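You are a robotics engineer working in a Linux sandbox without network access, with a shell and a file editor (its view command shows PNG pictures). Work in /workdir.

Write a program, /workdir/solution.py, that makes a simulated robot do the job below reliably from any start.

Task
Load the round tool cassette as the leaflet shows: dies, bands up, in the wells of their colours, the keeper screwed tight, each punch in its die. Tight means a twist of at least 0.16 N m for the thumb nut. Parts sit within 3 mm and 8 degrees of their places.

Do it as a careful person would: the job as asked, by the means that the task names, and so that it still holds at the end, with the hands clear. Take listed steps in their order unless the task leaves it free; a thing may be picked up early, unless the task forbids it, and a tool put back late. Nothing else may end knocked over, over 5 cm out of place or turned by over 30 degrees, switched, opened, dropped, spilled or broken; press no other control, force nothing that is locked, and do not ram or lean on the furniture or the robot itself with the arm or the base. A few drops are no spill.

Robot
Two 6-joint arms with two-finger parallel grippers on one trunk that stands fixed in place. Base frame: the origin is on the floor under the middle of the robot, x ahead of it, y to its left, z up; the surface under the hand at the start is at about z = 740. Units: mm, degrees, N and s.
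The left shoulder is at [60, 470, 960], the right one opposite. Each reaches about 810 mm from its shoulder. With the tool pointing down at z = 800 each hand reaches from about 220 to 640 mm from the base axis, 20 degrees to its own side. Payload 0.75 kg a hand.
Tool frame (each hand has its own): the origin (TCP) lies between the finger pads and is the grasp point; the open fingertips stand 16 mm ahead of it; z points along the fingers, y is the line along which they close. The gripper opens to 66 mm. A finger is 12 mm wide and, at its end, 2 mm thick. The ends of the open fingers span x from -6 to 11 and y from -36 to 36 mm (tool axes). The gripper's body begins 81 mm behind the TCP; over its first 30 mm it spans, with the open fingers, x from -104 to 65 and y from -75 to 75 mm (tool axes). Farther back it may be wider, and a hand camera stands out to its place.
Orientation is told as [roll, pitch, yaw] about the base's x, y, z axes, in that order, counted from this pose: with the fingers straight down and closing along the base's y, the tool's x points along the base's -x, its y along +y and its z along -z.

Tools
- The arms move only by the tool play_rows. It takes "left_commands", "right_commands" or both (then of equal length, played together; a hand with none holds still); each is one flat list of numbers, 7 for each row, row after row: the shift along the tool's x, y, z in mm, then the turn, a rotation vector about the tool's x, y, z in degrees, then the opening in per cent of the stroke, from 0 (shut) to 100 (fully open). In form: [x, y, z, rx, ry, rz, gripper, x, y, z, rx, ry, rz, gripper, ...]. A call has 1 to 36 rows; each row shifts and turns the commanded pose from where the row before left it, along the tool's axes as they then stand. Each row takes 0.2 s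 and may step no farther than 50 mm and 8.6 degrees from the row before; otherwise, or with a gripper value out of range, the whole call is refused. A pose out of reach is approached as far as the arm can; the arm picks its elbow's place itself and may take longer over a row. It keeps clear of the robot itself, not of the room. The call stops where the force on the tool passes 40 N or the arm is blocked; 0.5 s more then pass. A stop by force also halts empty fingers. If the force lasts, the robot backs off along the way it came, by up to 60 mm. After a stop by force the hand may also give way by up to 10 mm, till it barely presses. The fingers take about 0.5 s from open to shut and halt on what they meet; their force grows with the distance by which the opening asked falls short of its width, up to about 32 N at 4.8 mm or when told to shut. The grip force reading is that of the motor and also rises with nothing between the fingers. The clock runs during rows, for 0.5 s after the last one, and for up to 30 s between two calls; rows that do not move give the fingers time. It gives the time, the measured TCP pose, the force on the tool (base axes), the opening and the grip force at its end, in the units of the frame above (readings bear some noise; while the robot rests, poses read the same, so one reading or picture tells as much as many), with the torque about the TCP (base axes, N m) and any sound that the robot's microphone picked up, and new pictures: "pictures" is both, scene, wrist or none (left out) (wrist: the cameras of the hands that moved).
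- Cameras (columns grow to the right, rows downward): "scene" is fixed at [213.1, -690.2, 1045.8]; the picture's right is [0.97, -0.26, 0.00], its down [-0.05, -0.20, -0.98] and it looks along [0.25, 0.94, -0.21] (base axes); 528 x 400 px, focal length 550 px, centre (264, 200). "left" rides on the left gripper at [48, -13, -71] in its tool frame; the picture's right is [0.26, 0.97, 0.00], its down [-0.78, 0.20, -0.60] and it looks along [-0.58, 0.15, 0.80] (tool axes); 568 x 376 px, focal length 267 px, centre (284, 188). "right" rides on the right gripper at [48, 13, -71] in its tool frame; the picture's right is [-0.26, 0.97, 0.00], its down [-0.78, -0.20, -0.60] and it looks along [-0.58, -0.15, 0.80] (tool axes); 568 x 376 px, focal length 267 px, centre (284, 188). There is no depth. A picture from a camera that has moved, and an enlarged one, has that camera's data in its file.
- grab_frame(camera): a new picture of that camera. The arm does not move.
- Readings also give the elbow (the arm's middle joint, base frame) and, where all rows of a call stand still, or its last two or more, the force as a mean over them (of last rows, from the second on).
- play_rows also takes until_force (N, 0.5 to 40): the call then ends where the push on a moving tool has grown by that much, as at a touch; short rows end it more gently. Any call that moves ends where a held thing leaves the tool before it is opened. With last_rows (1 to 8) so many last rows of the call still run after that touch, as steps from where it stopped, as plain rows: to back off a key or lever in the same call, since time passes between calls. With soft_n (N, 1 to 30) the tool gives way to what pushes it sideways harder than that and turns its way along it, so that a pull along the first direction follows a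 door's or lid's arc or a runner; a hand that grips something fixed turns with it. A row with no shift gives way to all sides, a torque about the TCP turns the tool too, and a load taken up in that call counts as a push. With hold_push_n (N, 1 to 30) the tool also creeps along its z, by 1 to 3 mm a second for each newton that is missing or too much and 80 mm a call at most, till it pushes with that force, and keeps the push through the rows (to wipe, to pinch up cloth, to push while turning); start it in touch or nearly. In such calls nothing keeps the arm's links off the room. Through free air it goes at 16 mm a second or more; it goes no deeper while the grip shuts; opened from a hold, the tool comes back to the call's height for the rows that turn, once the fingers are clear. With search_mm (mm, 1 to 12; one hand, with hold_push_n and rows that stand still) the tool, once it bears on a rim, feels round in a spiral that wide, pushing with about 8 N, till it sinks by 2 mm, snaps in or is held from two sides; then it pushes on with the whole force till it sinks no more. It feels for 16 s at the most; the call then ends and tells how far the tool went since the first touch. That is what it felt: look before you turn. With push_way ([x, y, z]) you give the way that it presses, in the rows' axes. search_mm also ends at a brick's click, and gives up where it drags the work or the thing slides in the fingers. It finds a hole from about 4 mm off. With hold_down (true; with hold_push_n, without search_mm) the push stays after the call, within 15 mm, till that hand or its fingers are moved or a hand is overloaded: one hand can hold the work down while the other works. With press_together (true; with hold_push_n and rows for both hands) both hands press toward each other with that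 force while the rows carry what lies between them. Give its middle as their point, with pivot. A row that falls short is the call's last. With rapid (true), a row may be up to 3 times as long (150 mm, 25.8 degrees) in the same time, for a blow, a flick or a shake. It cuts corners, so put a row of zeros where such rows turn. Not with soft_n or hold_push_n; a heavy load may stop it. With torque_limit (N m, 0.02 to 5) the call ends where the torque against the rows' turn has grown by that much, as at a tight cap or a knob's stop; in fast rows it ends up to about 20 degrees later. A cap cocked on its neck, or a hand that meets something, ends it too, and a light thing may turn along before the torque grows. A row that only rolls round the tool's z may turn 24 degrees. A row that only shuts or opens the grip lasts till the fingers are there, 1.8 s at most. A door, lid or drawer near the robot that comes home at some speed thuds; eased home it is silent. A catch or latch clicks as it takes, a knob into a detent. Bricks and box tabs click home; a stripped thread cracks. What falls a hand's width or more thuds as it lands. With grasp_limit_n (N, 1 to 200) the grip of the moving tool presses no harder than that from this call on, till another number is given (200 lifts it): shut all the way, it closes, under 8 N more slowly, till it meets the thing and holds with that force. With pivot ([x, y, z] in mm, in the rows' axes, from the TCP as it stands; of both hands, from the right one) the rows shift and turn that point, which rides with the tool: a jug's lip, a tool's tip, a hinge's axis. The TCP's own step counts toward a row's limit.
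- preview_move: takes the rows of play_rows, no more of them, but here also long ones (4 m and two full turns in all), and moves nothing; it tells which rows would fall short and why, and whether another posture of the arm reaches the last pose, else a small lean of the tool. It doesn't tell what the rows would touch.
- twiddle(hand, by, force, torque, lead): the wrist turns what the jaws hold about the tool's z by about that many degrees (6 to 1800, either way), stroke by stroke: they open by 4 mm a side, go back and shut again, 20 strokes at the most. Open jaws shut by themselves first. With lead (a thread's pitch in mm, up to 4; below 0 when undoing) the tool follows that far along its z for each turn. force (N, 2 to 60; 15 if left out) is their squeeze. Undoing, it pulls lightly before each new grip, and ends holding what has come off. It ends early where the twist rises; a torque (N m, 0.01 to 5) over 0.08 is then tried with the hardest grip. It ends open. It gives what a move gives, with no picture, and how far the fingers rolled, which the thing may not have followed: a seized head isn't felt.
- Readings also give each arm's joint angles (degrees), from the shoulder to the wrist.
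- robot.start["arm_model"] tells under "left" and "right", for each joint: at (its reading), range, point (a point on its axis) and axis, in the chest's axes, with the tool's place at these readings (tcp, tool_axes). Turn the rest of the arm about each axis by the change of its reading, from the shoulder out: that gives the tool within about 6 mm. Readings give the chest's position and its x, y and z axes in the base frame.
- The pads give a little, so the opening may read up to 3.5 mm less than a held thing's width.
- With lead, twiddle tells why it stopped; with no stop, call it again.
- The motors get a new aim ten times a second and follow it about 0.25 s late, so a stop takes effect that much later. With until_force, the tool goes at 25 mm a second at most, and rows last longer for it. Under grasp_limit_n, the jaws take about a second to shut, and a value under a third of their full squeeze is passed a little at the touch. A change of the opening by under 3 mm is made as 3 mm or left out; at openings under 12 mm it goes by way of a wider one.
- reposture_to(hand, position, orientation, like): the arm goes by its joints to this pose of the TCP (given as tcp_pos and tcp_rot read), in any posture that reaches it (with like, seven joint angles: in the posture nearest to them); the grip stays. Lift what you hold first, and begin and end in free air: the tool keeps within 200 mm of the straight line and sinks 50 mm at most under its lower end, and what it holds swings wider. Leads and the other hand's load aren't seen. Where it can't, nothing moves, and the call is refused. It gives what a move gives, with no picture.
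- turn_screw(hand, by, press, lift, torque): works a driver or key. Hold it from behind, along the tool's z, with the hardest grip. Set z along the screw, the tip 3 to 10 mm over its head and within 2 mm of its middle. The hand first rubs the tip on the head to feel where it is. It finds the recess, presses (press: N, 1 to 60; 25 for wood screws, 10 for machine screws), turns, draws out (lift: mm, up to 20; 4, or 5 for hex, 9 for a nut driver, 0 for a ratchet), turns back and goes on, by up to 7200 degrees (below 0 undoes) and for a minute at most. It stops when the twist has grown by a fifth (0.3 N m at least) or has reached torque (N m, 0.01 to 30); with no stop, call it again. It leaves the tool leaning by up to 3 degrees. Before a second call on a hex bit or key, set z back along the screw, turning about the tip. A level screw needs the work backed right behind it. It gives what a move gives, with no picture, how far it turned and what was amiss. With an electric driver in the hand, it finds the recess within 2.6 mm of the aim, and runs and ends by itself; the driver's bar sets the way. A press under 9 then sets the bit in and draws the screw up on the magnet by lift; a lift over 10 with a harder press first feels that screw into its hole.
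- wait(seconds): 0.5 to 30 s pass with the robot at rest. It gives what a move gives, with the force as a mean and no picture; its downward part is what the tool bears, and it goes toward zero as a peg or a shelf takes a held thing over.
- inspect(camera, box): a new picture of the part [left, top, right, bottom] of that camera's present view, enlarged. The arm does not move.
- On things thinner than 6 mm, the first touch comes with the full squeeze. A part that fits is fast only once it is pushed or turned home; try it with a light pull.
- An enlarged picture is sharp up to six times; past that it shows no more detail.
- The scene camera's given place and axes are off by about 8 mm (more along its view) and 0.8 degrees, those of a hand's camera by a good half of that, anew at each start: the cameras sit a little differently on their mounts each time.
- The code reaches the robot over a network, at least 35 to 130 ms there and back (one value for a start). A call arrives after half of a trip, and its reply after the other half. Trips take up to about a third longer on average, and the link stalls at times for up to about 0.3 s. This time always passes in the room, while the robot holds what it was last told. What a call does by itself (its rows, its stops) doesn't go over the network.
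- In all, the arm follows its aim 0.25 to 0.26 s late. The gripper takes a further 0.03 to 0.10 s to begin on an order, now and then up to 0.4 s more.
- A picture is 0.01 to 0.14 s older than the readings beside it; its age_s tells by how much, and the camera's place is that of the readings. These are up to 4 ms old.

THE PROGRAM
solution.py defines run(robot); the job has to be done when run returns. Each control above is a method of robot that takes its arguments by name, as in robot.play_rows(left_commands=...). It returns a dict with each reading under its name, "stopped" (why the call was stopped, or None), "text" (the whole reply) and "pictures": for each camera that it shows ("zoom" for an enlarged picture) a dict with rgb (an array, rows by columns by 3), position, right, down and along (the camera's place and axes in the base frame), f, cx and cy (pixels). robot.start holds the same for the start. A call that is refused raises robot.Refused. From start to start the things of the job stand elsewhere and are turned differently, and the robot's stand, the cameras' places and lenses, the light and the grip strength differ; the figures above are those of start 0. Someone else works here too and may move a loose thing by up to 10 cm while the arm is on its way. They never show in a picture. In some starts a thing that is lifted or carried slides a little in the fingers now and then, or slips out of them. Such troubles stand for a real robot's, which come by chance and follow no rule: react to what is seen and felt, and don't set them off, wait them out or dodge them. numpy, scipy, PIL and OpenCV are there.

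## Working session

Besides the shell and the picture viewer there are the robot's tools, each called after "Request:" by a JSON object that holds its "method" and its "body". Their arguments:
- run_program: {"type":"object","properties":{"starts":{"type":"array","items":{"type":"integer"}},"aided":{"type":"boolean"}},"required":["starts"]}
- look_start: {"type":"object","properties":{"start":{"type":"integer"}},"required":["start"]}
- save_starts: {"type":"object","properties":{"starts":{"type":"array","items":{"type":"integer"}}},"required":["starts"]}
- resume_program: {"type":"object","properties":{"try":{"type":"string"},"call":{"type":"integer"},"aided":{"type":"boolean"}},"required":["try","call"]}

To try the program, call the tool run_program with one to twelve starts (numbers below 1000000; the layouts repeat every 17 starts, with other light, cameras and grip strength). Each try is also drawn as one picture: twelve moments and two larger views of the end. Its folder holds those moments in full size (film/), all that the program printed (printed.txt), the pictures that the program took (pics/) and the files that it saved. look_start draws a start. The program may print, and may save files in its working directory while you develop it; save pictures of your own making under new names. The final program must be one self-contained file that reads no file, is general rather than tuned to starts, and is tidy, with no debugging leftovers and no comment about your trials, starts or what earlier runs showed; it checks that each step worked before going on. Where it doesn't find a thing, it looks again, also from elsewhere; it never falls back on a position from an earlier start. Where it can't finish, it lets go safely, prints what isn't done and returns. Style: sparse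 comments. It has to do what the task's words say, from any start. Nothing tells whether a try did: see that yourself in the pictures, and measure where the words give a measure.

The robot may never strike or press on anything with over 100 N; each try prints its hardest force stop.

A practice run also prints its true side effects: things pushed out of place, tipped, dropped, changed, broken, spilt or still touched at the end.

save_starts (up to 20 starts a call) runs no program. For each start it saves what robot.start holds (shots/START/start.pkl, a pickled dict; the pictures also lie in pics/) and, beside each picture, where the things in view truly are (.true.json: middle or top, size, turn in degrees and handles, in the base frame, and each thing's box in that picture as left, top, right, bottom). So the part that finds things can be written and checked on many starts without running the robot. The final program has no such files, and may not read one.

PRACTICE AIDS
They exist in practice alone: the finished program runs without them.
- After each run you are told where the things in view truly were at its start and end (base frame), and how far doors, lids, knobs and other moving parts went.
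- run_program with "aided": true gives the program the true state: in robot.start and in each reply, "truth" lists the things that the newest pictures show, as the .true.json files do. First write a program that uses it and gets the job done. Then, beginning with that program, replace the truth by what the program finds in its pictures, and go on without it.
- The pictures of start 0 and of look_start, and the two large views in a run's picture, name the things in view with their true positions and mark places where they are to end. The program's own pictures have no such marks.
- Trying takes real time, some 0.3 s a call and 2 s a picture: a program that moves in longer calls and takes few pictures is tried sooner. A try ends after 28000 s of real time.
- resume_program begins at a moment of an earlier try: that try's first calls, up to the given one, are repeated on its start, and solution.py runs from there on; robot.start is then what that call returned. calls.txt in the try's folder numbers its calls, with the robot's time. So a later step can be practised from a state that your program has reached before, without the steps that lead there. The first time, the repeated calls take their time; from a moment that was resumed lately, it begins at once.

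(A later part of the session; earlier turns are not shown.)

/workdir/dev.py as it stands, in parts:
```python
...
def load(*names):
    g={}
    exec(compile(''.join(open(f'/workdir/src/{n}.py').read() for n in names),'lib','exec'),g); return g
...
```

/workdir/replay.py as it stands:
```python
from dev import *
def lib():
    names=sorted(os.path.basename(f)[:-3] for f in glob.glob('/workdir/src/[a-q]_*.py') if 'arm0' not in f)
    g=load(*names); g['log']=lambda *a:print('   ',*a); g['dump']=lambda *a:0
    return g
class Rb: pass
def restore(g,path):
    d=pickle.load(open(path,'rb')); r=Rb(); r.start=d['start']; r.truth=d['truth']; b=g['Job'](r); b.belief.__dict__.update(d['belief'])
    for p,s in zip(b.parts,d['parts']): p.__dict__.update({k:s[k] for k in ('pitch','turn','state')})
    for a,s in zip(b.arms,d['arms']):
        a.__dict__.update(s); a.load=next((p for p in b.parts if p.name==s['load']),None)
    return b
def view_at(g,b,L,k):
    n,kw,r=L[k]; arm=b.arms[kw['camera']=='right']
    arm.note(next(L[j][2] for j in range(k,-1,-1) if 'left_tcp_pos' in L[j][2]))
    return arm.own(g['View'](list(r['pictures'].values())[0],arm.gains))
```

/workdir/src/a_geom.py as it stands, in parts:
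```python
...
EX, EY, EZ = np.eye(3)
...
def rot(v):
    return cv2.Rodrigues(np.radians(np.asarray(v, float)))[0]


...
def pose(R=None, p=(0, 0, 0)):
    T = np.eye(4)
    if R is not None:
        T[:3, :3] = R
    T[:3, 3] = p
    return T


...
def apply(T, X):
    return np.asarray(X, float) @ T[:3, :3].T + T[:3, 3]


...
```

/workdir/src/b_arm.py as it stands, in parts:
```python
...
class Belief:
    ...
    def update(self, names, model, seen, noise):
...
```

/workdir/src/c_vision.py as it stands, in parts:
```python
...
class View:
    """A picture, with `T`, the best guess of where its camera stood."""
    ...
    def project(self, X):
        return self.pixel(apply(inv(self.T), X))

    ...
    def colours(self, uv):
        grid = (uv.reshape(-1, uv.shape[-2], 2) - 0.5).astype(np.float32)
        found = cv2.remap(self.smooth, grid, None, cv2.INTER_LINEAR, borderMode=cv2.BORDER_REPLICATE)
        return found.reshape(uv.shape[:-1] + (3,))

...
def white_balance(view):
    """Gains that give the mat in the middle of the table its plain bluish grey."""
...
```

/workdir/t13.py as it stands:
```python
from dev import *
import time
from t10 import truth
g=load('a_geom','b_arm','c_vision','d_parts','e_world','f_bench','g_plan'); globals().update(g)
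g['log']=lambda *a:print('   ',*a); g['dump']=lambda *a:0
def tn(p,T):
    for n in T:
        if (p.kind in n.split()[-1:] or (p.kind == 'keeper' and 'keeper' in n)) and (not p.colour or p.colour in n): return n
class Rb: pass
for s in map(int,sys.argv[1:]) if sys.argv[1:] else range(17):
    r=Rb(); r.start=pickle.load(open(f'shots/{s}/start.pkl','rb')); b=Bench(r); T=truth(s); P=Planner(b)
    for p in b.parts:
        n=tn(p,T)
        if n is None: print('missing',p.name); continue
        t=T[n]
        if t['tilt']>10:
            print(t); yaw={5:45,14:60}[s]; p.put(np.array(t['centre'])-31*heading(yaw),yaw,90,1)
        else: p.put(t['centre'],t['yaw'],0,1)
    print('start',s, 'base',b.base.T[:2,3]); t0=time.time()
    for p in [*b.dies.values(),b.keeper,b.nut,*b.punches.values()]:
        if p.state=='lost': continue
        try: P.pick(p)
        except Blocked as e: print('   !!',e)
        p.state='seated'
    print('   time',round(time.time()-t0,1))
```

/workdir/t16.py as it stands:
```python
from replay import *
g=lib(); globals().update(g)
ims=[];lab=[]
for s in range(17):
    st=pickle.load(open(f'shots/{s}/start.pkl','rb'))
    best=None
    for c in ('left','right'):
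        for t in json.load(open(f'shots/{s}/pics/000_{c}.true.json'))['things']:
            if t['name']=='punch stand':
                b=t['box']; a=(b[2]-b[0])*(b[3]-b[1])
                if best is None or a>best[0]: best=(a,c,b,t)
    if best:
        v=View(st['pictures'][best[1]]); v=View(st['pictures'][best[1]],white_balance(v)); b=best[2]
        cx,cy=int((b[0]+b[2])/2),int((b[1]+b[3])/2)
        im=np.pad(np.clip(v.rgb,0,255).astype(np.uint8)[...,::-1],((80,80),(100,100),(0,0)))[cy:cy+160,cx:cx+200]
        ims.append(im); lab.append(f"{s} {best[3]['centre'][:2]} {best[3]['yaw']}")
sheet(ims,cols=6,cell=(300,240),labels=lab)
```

View /workdir/tmp/m.png

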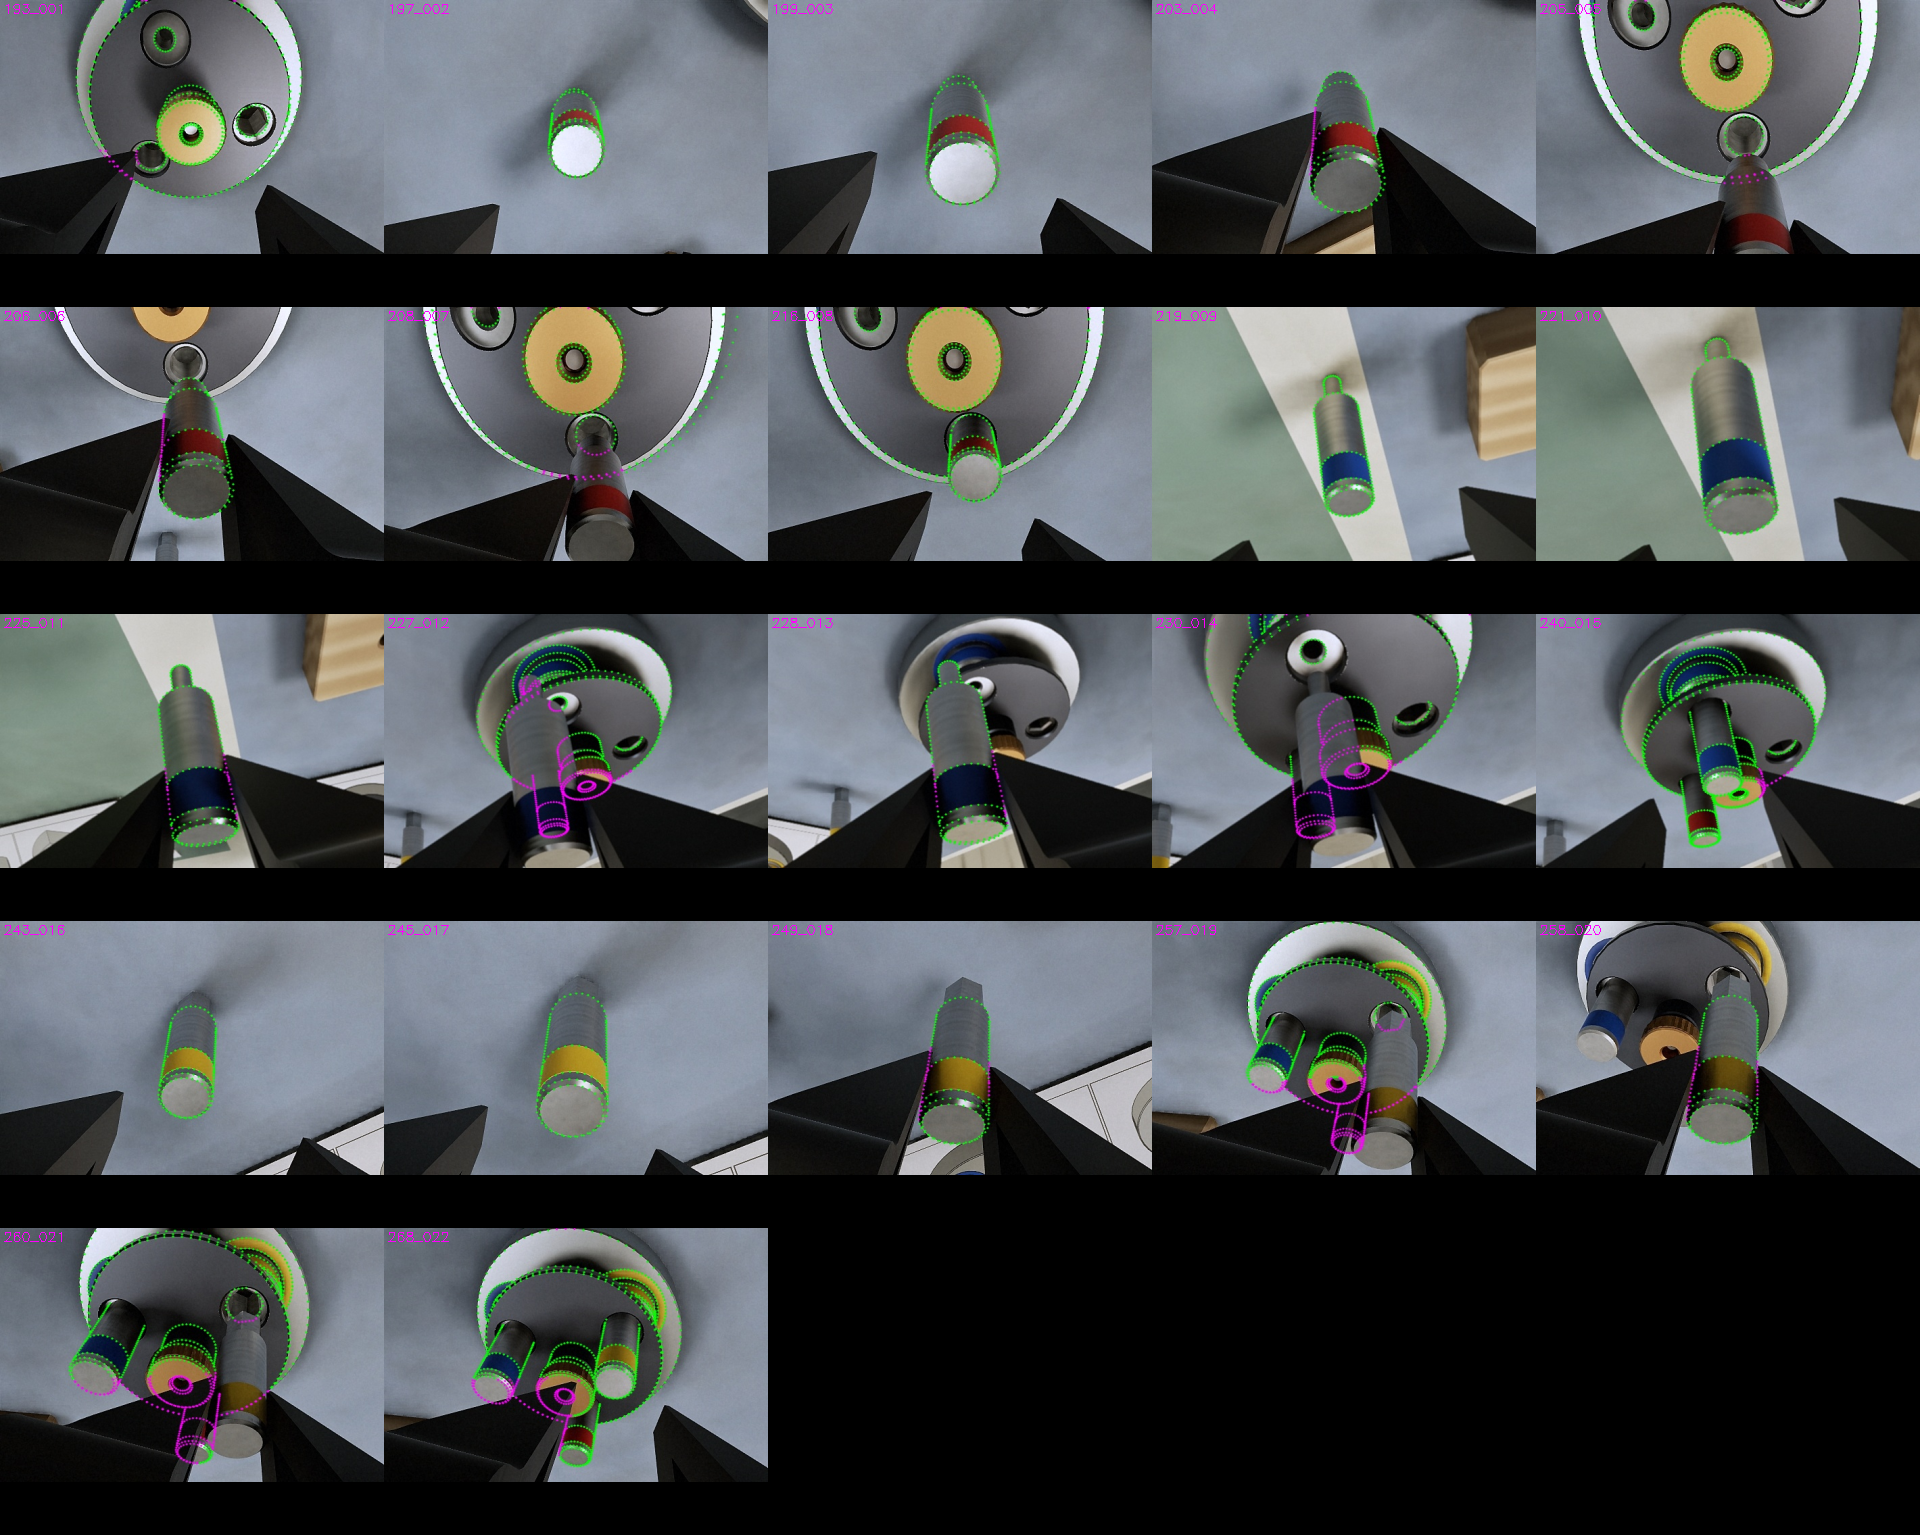

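```bash
cd /workdir && python3 -c "
import json
print([t for t in json.load(open('shots/0/pics/000_left.true.json'))['things']][:2])
d=json.load(open('shots/0/pics/000_left.true.json')); print(d.keys())"
```

```text
[{'name': 'cassette base', 'centre': [383.0, 162.0, 769.0], 'size': [120.0, 120.0, 58.0], 'yaw': -79.0, 'tilt': 0, 'foot_top_z': [740.0, 798.0], 'box': [249, 74, 327, 150]}, {'name': 'red upsetting die', 'centre': [601.0, 350.0, 753.0], 'size': [34.0, 34.0, 26.0], 'yaw': -82.0, 'tilt': 0, 'foot_top_z': [740.0, 766.0], 'box': [332, 218, 350, 237]}]
dict_keys(['time_s', 'things'])
```

```bash
cd /workdir && sed -i "s/if t\['name'\]=='punch stand':/if t['name']=='punch stand' and 'box' in t:/" t16.py && python3 t16.py
```

```text
(no output)
```

View /workdir/tmp/m.png

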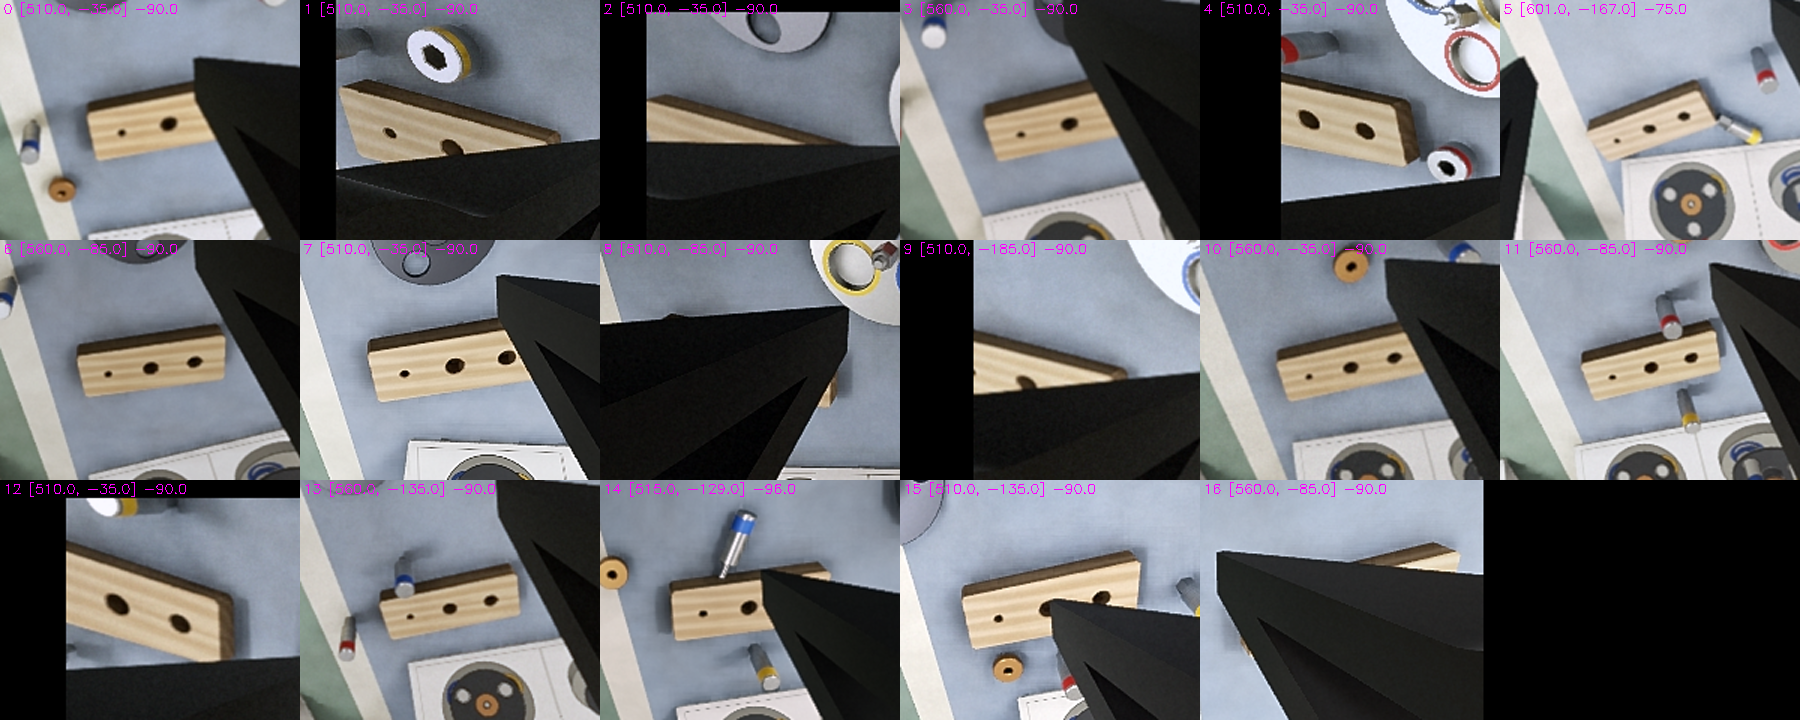

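```bash
cd /workdir && cat > t17.py <<'E'
from replay import *
g=lib(); globals().update(g)
for s in (6,11,13,5):
    st=pickle.load(open(f'shots/{s}/start.pkl','rb'))
    v=View(st['pictures']['right']); v=View(st['pictures']['right'],white_balance(v))
    t=[t for t in json.load(open(f'shots/{s}/pics/000_right.true.json'))['things'] if t['name']=='punch stand'][0]
    T=pose(rot(EZ*t['yaw']),(*t['centre'][:2],764))
    x,y=np.meshgrid(np.arange(-110,110,.25),np.arange(-60,60,.25))
    uv=v.project(apply(T,np.stack([x,y,0*x],-1)))
    im=v.colours(uv)
    m=np.uint8((im[...,0]-im[...,2]>45)&(im.mean(2)>110))
    n,lab,stats,mid=cv2.connectedComponentsWithStats(m); k=1+stats[1:,4].argmax()
    c=max(cv2.findContours(np.uint8(lab==k),cv2.RETR_EXTERNAL,cv2.CHAIN_APPROX_NONE)[0],key=len); (cx,cy),(w,h),a=cv2.minAreaRect(c)
    f=np.zeros_like(m); cv2.fillPoly(f,[c],1)
    n,lab,stats,mid=cv2.connectedComponentsWithStats(np.uint8(f&(im.mean(2)<110)))
    print(s,t['size'],w/4,h/4,a,[( (mid[i]-(cx,cy))/4, round(math.sqrt(stats[i,4]/np.pi)/4,1)) for i in range(1,n) if stats[i,4]>100])
E
python3 t17.py; cat runs/011_start0/log.txt | tail -60
```

```text
6 [146.0, 56.0, 24.0] 55.23139190673828 147.4108428955078 86.06832885742188 [(array([0.68, 1.49]), 8.7), (array([45.46, -1.62]), 4.4), (array([-44.31,   4.54]), 7.7)]
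11 [146.0, 56.0, 24.0] 141.81704711914062 53.060325622558594 3.9986376762390137 [(array([-43.37,  -1.25]), 6.5), (array([0.12, 1.5 ]), 7.5), (array([43.86,  4.54]), 3.2)]
13 [146.0, 56.0, 24.0] 147.77960205078125 57.10395812988281 1.8626208305358887 [(array([-45.43,   0.94]), 7.6), (array([0.17, 1.61]), 8.3), (array([45.86,  2.48]), 3.9)]
5 [146.0, 56.0, 24.0] 5.877830505371094 42.23698043823242 83.1572265625 []
[195] travel left [399.93  31.7  883.  ] level 0 room 90.6 rows 13
[197] fit red punch 0.66 miss [-0.33  0.35 -0.13 -0.25  0.05  0.02] surprise 1.4
[199] fit red punch 0.62 miss [ 0.05 -0.18  0.26 -0.25 -0.05 -0.01] surprise 1.5
[200] at grip [ 0.03 -0.61  0.56]
[203] held red punch 0.74 [ 0.52  0.53 -0.14  0.55 -0.71  0.  ] gap 16.9
[203] travel left [418.11 167.61 874.31] level 150 room 3.0 rows 8
[205] fit base 0.6 miss [ 0.34  0.12  0.78  0.26 -0.06  0.22] surprise 1.7
[206] held red punch 0.73 [ 0.    0.07 -0.32 -0.03 -0.05  0.01] gap 16.9
[208] fit base 0.64 miss [ 2.8   1.98 -6.01  0.76 -2.04 -0.12] surprise 18.0
[209] hover [-0.43  1.08 -0.67] [0.3  0.24 0.23]
[211] hover [-0.19 -0.42  0.72] [-0.31 -0.08 -0.08]
[212] pushed [ 0.6   2.09 -1.3 ] [3.5, -2.0, 9.4]
[216] fit base 0.62 miss [-2.25 -1.16  1.27 -0.03  0.23 -0.41] surprise 7.9
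[216] TRUTH red punch [416.0, 169.0, 787.0] -120.0 1 [756.0, 818.0] | believed seated [417.19 167.72 786.87] -119
[216] TRUTH base [383.0, 162.0, 769.0] -79.0 0 [740.0, 798.0] | believed loose [384.76 161.62 768.87] -79
[216] state saved
[216] plan blue punch right cost 4.5 lean 30 yaw 0 open 40.0 rest None
[216] travel left [ 270.  440. 1090.] level 0 room 89.3 rows 12
[217] travel right [ 433.02 -163.    883.16] level 0 room 103.7 rows 13
[219] fit blue punch 0.72 miss [-0.76  2.48 -0.27  0.67 -0.3  -4.99] surprise 2.2
[221] fit blue punch 0.69 miss [ 0.12  0.09 -0.33  0.04 -0.08  4.16] surprise 1.0
[222] at grip [ 0.36 -0.81  0.71]
[225] held blue punch 0.72 [ 0.4  -0.88  0.41 -0.59  0.34  0.01] gap 16.9
[225] travel right [347.37  81.61 877.08] level 0 room 3.4 rows 10
[227] fit base 0.66 miss [-0.53  1.63  0.7   0.48  0.35 -0.08] surprise 1.9
[228] held blue punch 0.58 [-0.49  0.18  0.12 -0.09  0.04  0.02] gap 16.9
[230] fit base 0.64 miss [ 0.38  0.06  0.53 -0.   -0.   -0.39] surprise 1.3
[231] hover [ 1.79 -0.29  0.69] [-0.06 -0.12 -0.06]
[233] hover [-0.68 -0.57 -1.83] [-0.14  0.13 -0.05]
[235] hover [ 0.33  0.61 -1.12] [-0.14 -0.07  0.04]
[236] pushed [ 1.26 -0.38  0.8 ] [-4.0, -10.4, 6.8]
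[240] fit base 0.64 miss [-0.55  0.22 -0.92  0.29  0.48  0.78] surprise 3.9
[240] TRUTH blue punch [372.0, 132.0, 787.0] 78.0 0 [756.0, 818.0] | believed seated [373.78 130.66 786.95] 81
[240] TRUTH base [383.0, 162.0, 769.0] -79.0 0 [740.0, 798.0] | believed loose [384.68 161.8  768.95] -79
[240] state saved
[240] plan yellow punch left cost 1.8 lean 15 yaw -50 open 40.0 rest None
[240] travel right [ 270. -440. 1090.] level 0 room 95.1 rows 18
[241] travel left [549.96 172.11 883.44] level 0 room 40.9 rows 14
[243] fit yellow punch 0.65 miss [-0.76 -1.02  1.37 -0.41  0.3  -0.  ] surprise 2.5
[245] fit yellow punch 0.65 miss [-0.14  0.2   0.39 -0.42  0.21  0.03] surprise 2.8
[246] at grip [-0.01  0.1   0.13]
[249] held yellow punch 0.72 [-0.28  1.31 -0.68  0.65  0.67 -0.01] gap 16.9
[249] state saved
[249] TRUTH yellow punch [564.0, 153.0, 811.0] -117.0 1 [780.0, 842.0] | believed held [565.6  152.92 769.78] -117
[249] travel left [363.71 182.93 890.06] level 200 room 3.0 rows 11
[251] TRUTH yellow punch [366.0, 178.0, 868.0] -117.0 1 [837.0, 899.0] | believed held [565.6  152.92 769.78] -117
[251] travel left [384.71 161.93 890.06] level 0 room 3.0 rows 3
[253] TRUTH yellow punch [384.0, 162.0, 863.0] -117.0 1 [831.0, 894.0] | believed held [565.6  152.92 769.78] -117
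[253] travel left [412.71 133.93 890.06] level 200 room 3.0 rows 6
[255] TRUTH yellow punch [412.0, 133.0, 863.0] -117.0 1 [831.0, 894.0] | believed held [565.6  152.92 769.78] -117
[255] travel left [341.17 191.95 878.22] level 200 room 3.0 rows 10
[257] fit base 0.65 miss [0.05 0.68 1.03 0.06 0.72 0.59] surprise 4.2
[258] held yellow punch 0.69 [-0.07 -0.04 -0.02  0.06  0.   -0.  ] gap 16.9
[260] fit base 0.63 miss [-0.38 -0.06  0.68 -0.1   0.65  0.33] surprise 3.7
[261] hover [-1.08 -0.41 -0.18] [ 0.04 -0.06 -0.12]
[263] hover [-0.16 -0.02  0.7 ] [-0.23  0.01  0.02]
[264] pushed [ 1.46  2.21 -0.06] [-2.9, 1.4, 18.1]
[268] fit base 0.65 miss [ 0.32 -0.32 -0.29 -0.13 -0.12 -0.08] surprise 1.8
[268] TRUTH yellow punch [362.0, 187.0, 787.0] -79.0 0 [756.0, 818.0] | believed seated [363.74 186.96 787.  ] -80
[268] TRUTH base [383.0, 162.0, 769.0] -79.0 0 [740.0, 798.0] | believed loose [385.13 161.83 769.  ] -80
```

```bash
cd /workdir && sed -n '/^def run/,$p' runs/009_start0/solution.py; head -70 runs/009_start0/log.txt; python3 t13.py 2>&1 | grep -E "^start|!!"
```

```text
def run(robot):
    robot = Recorder(robot)
    b = Job(robot); from_truth(b, robot)
    for arm in b.arms:
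        b.find_camera(arm, arm.own(View(robot.start['pictures'][arm.side], arm.gains)))
        arm.fingers(24)
        b.find_camera(arm, arm.look(apply(arm.tool(), [3, 0, 0]), 36))
    for p in [*b.dies.values(), b.keeper]:
        b.install(p); tell(b, p, b.base); save_state(b)
    arm = b.install(b.nut); save_state(b)
    b.observe(arm, b.base); tell(b, b.nut)
    r = robot.twiddle(hand=arm.side, by=720, force=15, torque=0.25, lead=1.25); arm.note(r); arm.lose_aim(); log(text(r))
    arm.load = None
    b.observe(arm, b.base); tell(b, b.nut, b.base)
[0] camera left 0.86 [-2.3   0.49 -4.1  -0.06  0.08 -0.1 ]
[2] camera left 0.86 [-2.5   0.39 -4.28 -0.14  0.19 -0.14]
[2] camera right 0.86 [-0.28 -1.72  5.64 -0.1  -0.35  0.  ]
[4] camera right 0.82 [-0.06 -1.72  5.74 -0.1  -0.5   0.03]
[4] plan red die left cost 1.9 lean -10 yaw -150 open 56.0 rest None
[4] travel right [ 310. -430. 1000.] level 0 room 222.8 rows 11
[5] travel left [596.94 347.65 856.33] level 0 room 28.3 rows 22
[7] fit red die 0.6 miss [-1.02  3.79 -0.27  0.95  2.07 -2.05] surprise 1.0
[9] fit red die 0.67 miss [ 0.22 -0.45  0.27  0.9  -0.19 -0.5 ] surprise 2.1
[10] at grip [-0.88  1.73 -0.67]
[15] held red die 0.73 [-0.18  0.28  0.38 -0.33  0.15 -0.02] gap 33.3
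[15] travel left [419.73 166.03 850.5 ] level 0 room 0.4 rows 18
[17] fit base 0.85 miss [ 2.28  0.45 -1.28  0.49  0.52  1.63] surprise 1.4
[18] held red die 0.74 [ 0.06 -0.07 -0.05  0.   -0.08  0.  ] gap 33.3
[20] fit base 0.84 miss [-0.08  0.04 -0.08  0.03  0.09  0.02] surprise 0.6
[21] hover [-0.18  0.33 -1.19] [0.35 0.17 0.24]
[22] pushed [ 0.44 -0.64 -0.27] [-19.0, 13.4, 8.9]
[26] fit base 0.76 miss [ 0.13  0.28 -0.26  0.26 -0.5   0.03] surprise 2.4
[26] TRUTH red die [416.0, 169.0, 759.0] 40.0 0 [746.0, 772.0] | believed seated [415.55 169.59 759.49] 41
[26] TRUTH base [383.0, 162.0, 769.0] -79.0 0 [740.0, 798.0] | believed loose [383.12 163.45 769.49] -79
[26] state saved
[26] plan yellow die left cost 0.0 lean 0 yaw -20 open 56.0 rest None
[26] travel left [436.82 293.97 857.  ] level 0 room 3.0 rows 6
[28] fit yellow die 0.62 miss [-0.56  1.12 -0.29 -0.09 -0.03 -1.07] surprise 0.6
[30] fit yellow die 0.61 miss [ 0.18 -0.19  0.39 -0.03  0.04 -0.48] surprise 1.2
[31] at grip [0.44 0.05 1.  ]
[34] held yellow die 0.66 [ 0.04  0.1   0.22 -0.04  0.16  2.86] gap 33.3
[34] travel left [362.92 186.48 850.77] level 110 room 0.9 rows 7
[36] fit base 0.59 miss [ 0.42  0.35  0.08  0.34  0.28 -0.14] surprise 1.5
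[37] held yellow die 0.65 [-0.11 -0.16 -0.32 -0.01 -0.02 -5.48] gap 33.3
[39] fit base 0.73 miss [ 0.01  0.19 -0.09 -0.23 -0.03  0.16] surprise 1.4
[40] hover [ 1.3  -0.16  1.28] [ 0.02 -0.2  -0.07]
[42] hover [ 0.5   0.53 -0.03] [-0.   -0.06  0.43]
[43] pushed [-0.41 -0.58 -0.53] [-0.8, 1.5, 13.9]
[47] fit base 0.64 miss [ 0.14  0.04 -0.46  0.24 -0.25  0.06] surprise 1.8
[47] TRUTH yellow die [362.0, 187.0, 759.0] 102.0 0 [746.0, 772.0] | believed seated [361.15 188.41 759.55] 101
[47] TRUTH base [383.0, 162.0, 769.0] -79.0 0 [740.0, 798.0] | believed loose [382.64 163.36 769.55] -79
[47] state saved
[47] plan blue die left cost 0.1 lean 0 yaw -30 open 56.0 rest None
[47] travel left [504.6 148.5 857. ] level 110 room 3.9 rows 6
[49] fit blue die 0.69 miss [-0.31 -0.09 -0.22 -0.06  0.17  0.01] surprise 0.7
[51] fit blue die 0.7 miss [-0.08 -0.14 -0.15 -0.07  0.13 -0.18] surprise 0.9
[52] at grip [0.2  0.79 0.08]
[55] held blue die 0.72 [-0.05  0.14 -0.07  0.41 -0.06 -0.  ] gap 33.3
[55] travel left [372.24 129.33 852.18] level 110 room 1.4 rows 9
[57] fit base 0.72 miss [ 0.06 -0.56 -0.02  0.22 -0.51  0.01] surprise 2.6
[58] held blue die 0.77 [ 0.05  0.   -0.09 -0.04 -0.11 -0.01] gap 33.3
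[60] fit base 0.67 miss [-0.2  -0.09  0.05  0.17 -0.26  0.02] surprise 1.9
[61] hover [-0.53  0.91  0.  ] [ 0.31  0.02 -0.23]
[63] hover [ 0.55 -0.27 -0.72] [ 0.02 -0.04 -0.04]
[64] pushed [-0.63  0.15 -0.23] [-1.0, 2.6, 12.7]
[68] fit base 0.7 miss [ 0.17  0.03 -0.3   0.26 -0.48 -0.05] surprise 2.3
[68] TRUTH blue die [373.0, 131.0, 759.0] 140.0 0 [746.0, 772.0] | believed seated [372.21 131.88 759.48] 141
[68] TRUTH base [383.0, 162.0, 769.0] -79.0 0 [740.0, 798.0] | believed loose [382.96 163.08 769.48] -79
[68] state saved
[68] plan keeper left cost 1.4 lean 15 yaw -50 open 48.0 rest None
[68] travel left [336.86 -60.14 849.94] level 0 room 2.5 rows 7
[70] fit keeper 0.78 miss [-0.67  0.93 -1.   -0.22 -0.42  0.6 ] surprise 2.2
[72] fit keeper 0.73 miss [-0.08 -0.05 -0.   -0.19 -0.13  0.05] surprise 1.2
[73] at grip [-0.53  0.48 -0.02]
[76] held keeper 0.67 [-0.11  0.17  0.03  0.46  0.03  0.01] gap 25.2
[76] travel left [380.08 172.58 845.17] level 110 room 4.3 rows 10
[78] fit base 0.14 miss [ 0.31  0.25  0.08 -0.03  0.74  0.35] surprise 2.3
[79] held keeper 0.68 [ 0.04 -0.08 -0.08 -0.07  0.04 -0.05] gap 25.2
[81] fit base 0.12 miss [ 0.55  0.24  0.81  0.08 -0.4   0.16] surprise 1.6
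[82] hover [-1.01  1.49 -3.27] [0.2  0.39 0.11]
[84] hover [-0.66  0.32 -0.25] [ 0.09  0.05 -0.01]
[85] pushed [-3.    2.92  8.1 ] [-4.8, 5.2, 23.6]
[86] held keeper 0.32 [ 1.44 -1.53  1.31 -4.9  -4.96  0.55] gap 25.2
[88] fit base 0.12 miss [ 1.79  0.63  0.81  0.4  -0.53 -0.  ] surprise 2.9
start 0 base [383. 162.]
start 1 base [362. 151.]
start 2 base [433. 126.]
start 3 base [484. 333.]
start 4 base [401. 104.]
start 5 base [490.  58.]
   !! no hand can bring the nut to its place
   !! no hand can bring the yellow punch to its place
start 6 base [475.  77.]
start 7 base [378. 126.]
start 8 base [383.  29.]
start 9 base [350. -37.]
start 10 base [349. 143.]
start 11 base [443. 100.]
start 12 base [521. 158.]
start 13 base [555.  68.]
   !! no hand can bring the nut to its place
   !! no hand can bring the yellow punch to its place
start 14 base [430.  64.]
   !! no hand can bring the blue punch to its place
start 15 base [370.  25.]
start 16 base [361. 120.]
```

```bash
cd /workdir && head -32 runs/011_start0/log.txt | cut -c1-260; cat runs/011_start0/printed.txt | head; sed -n '70,100p' runs/009_start0/log.txt | cut -c1-200
```

```text
[138] stroke 0 162 True [0.15, -0.05, -0.01] [-0.5  -0.09 -1.31] 29.1
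[143] stroke 1 482 True [-0.03, -0.18, 0.12] [ 0.41 -0.33 -0.88] 28.9
[148] stroke 2 801 True [0.15, -0.15, 0.04] [ 0.51 -0.45 -0.56] 29.1
[152] recentre [-0.51  0.87 -2.54] [-0.59  0.78 -2.04]
[154] stroke 3 1120 True [-0.02, -0.25, 0.13] [ 0.67 -0.11 -1.73] 29.1
[159] stroke 4 1440 True [-0.04, -0.34, 0.06] [ 0.77 -0.24 -2.21] 28.9
[163] recentre [-0.99  0.26 -3.22] [ 0.87 -0.22 -0.31]
[165] stroke 5 1760 True [0.13, 0.06, 0.09] [-0.55  0.09 -5.97] 29.1
[170] stroke 6 2080 True [-0.02, -0.11, 0.07] [-0.44  0.17 -5.75] 29.1
[175] stroke 7 2155 False [-0.32, -0.24, -0.2] [-0.64 -0.01 -5.47] 28.9
[176] {'name': 'thumb nut', 'centre': [383.0, 162.0, 797.0], 'size': [30.0, 30.0, 16.0], 'yaw': -150.0, 'tilt': 0, 'foot_top_z': [789.0, 805.0]} -79.0 160.0
[178] step -85.08047042832591 -83.0661632567745 [-0.29, -0.38, 0.19]
[179] {'name': 'thumb nut', 'centre': [383.0, 162.0, 797.0], 'size': [30.0, 30.0, 16.0], 'yaw': -151.0, 'tilt': 0, 'foot_top_z': [789.0, 805.0]} -79.0 160.0
[180] step -83.31768662301683 -81.0661632567745 [-0.29, -0.44, 0.31]
[181] {'name': 'thumb nut', 'centre': [383.0, 162.0, 797.0], 'size': [30.0, 30.0, 16.0], 'yaw': -152.0, 'tilt': 0, 'foot_top_z': [789.0, 805.0]} -79.0 160.0
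[182] step -81.74689085091983 -79.0661632567745 [0.15, 0.3, 0.39]
[183] {'name': 'thumb nut', 'centre': [383.0, 162.0, 797.0], 'size': [30.0, 30.0, 16.0], 'yaw': -154.0, 'tilt': 0, 'foot_top_z': [789.0, 805.0]} -79.0 160.0
[184] step -79.78325044311944 -77.0661632567745 [0.15, 0.33, 0.41]
[185] {'name': 'thumb nut', 'centre': [383.0, 162.0, 797.0], 'size': [30.0, 30.0, 16.0], 'yaw': -155.0, 'tilt': 0, 'foot_top_z': [789.0, 805.0]} -79.0 160.0
[186] step -77.54392383474635 -75.0661632567745 [-0.25, -0.39, 0.26]
[187] {'name': 'thumb nut', 'centre': [383.0, 162.0, 797.0], 'size': [30.0, 30.0, 16.0], 'yaw': -157.0, 'tilt': 0, 'foot_top_z': [789.0, 805.0]} -79.0 160.0
[188] step -75.95543006591967 -73.0661632567745 [0.2, 0.37, 0.42]
[189] {'name': 'thumb nut', 'centre': [383.0, 162.0, 797.0], 'size': [30.0, 30.0, 16.0], 'yaw': -159.0, 'tilt': 0, 'foot_top_z': [789.0, 805.0]} -79.0 160.0
[193] fit base 0.61 miss [-1.12 -0.48 -0.25  0.31  0.29  0.8 ] surprise 2.4
[194] {'name': 'thumb nut', 'centre': [383.0, 162.0, 797.0], 'size': [30.0, 30.0, 16.0], 'yaw': -159.0, 'tilt': 0, 'foot_top_z': [789.0, 805.0]} -79.0 160.0
[194] state saved
[194] plan red punch left cost 0.0 lean 0 yaw -50 open 40.0 rest None
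[194] travel right [ 270. -440. 1090.] level 0 room 228.8 rows 5
[195] travel left [399.93  31.7  883.  ] level 0 room 90.6 rows 13
[197] fit red punch 0.66 miss [-0.33  0.35 -0.13 -0.25  0.05  0.02] surprise 1.4
[199] fit red punch 0.62 miss [ 0.05 -0.18  0.26 -0.25 -0.05 -0.01] surprise 1.5
[200] at grip [ 0.03 -0.61  0.56]
[88] fit base 0.12 miss [ 1.79  0.63  0.81  0.4  -0.53 -0.  ] surprise 2.9
[89] held keeper 0.31 [ 1.85 -2.45  1.91 -4.37 -4.26 -1.26] gap 25.2
[91] fit base 0.1 miss [ 1.63  0.65  0.79 -0.5  -0.69  0.17] surprise 2.7
[92] hover [0.29 0.68 0.45] [ 0.03 -0.07  0.01]
[94] hover [-0.56 -0.37  0.04] [-0.1  -0.01 -0.02]
[95] pushed [-0.09  0.24 -3.13] [-2.7, 2.7, 8.1]
[99] fit base 0.73 miss [ 1.1   0.58  0.82 -0.02  0.32 -0.38] surprise 3.2
[99] TRUTH keeper [382.0, 163.0, 780.0] 160.0 0 [772.0, 789.0] | believed seated [383.33 162.8  781.05] 161
[99] TRUTH base [382.0, 163.0, 769.0] -79.0 0 [740.0, 798.0] | believed loose [383.33 162.8  769.55] -79
[99] state saved
[99] plan nut right cost 4.7 lean 20 yaw 40 open 52.0 rest [270.  60. 740.]
[99] travel left [ 310.  430. 1000.] level 0 room 72.9 rows 10
[100] travel right [ 556.82 -172.45  845.74] level 0 room 14.4 rows 12
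[102] fit nut 0.66 miss [-0.61 -2.66 -4.71  2.21  1.65  2.74] surprise 1.7
[104] fit nut 0.72 miss [-0.25  0.09  0.7  -0.14 -0.23 -1.13] surprise 1.2
[105] at grip [-0.21 -0.59  0.14]
[108] held nut 0.69 [-0.48 -1.33 -0.7  -0.56  0.41 -0.06] gap 29.1
[108] travel right [267.53  54.43 806.01] level 110 room 3.0 rows 14
[110] held nut 0.71 [ 0.01  0.02  0.07 -0.11  0.1  -0.01] gap 29.1
[112] down [ 0.2  -1.08 -0.98 -0.37 -0.06 -0.19]
[116] fit nut 0.7 miss [-0.79 -0.93 -0.5   0.22 -0.35  0.34] surprise 1.3
[116] plan nut left cost 0.0 lean 0 yaw -60 open 52.0 rest None
[116] travel right [ 310. -430. 1000.] level 0 room 40.9 rows 16
[117] travel left [270.99  60.6  846.21] level 0 room 56.5 rows 13
[119] fit nut 0.77 miss [-0.81  4.85 -5.05 -0.51 -0.76  0.12] surprise 5.6
[121] fit nut 0.79 miss [ 0.35  0.23  1.42 -0.47 -0.27 -0.03] surprise 4.2
[122] at grip [ 1.36 -2.37  1.75]
[127] held nut 0.73 [ 0.18  0.35 -1.27  0.61  0.7  -0.01] gap 29.1
[127] travel left [384.8  162.17 842.51] level 110 room 3.0 rows 7
[129] fit base 0.72 miss [ 1.18  1.26  1.49  0.33 -0.3   0.07] surprise 2.9
[130] held nut 0.74 [ 0.02  0.02  0.05  0.07 -0.03 -0.06] gap 29.1
```

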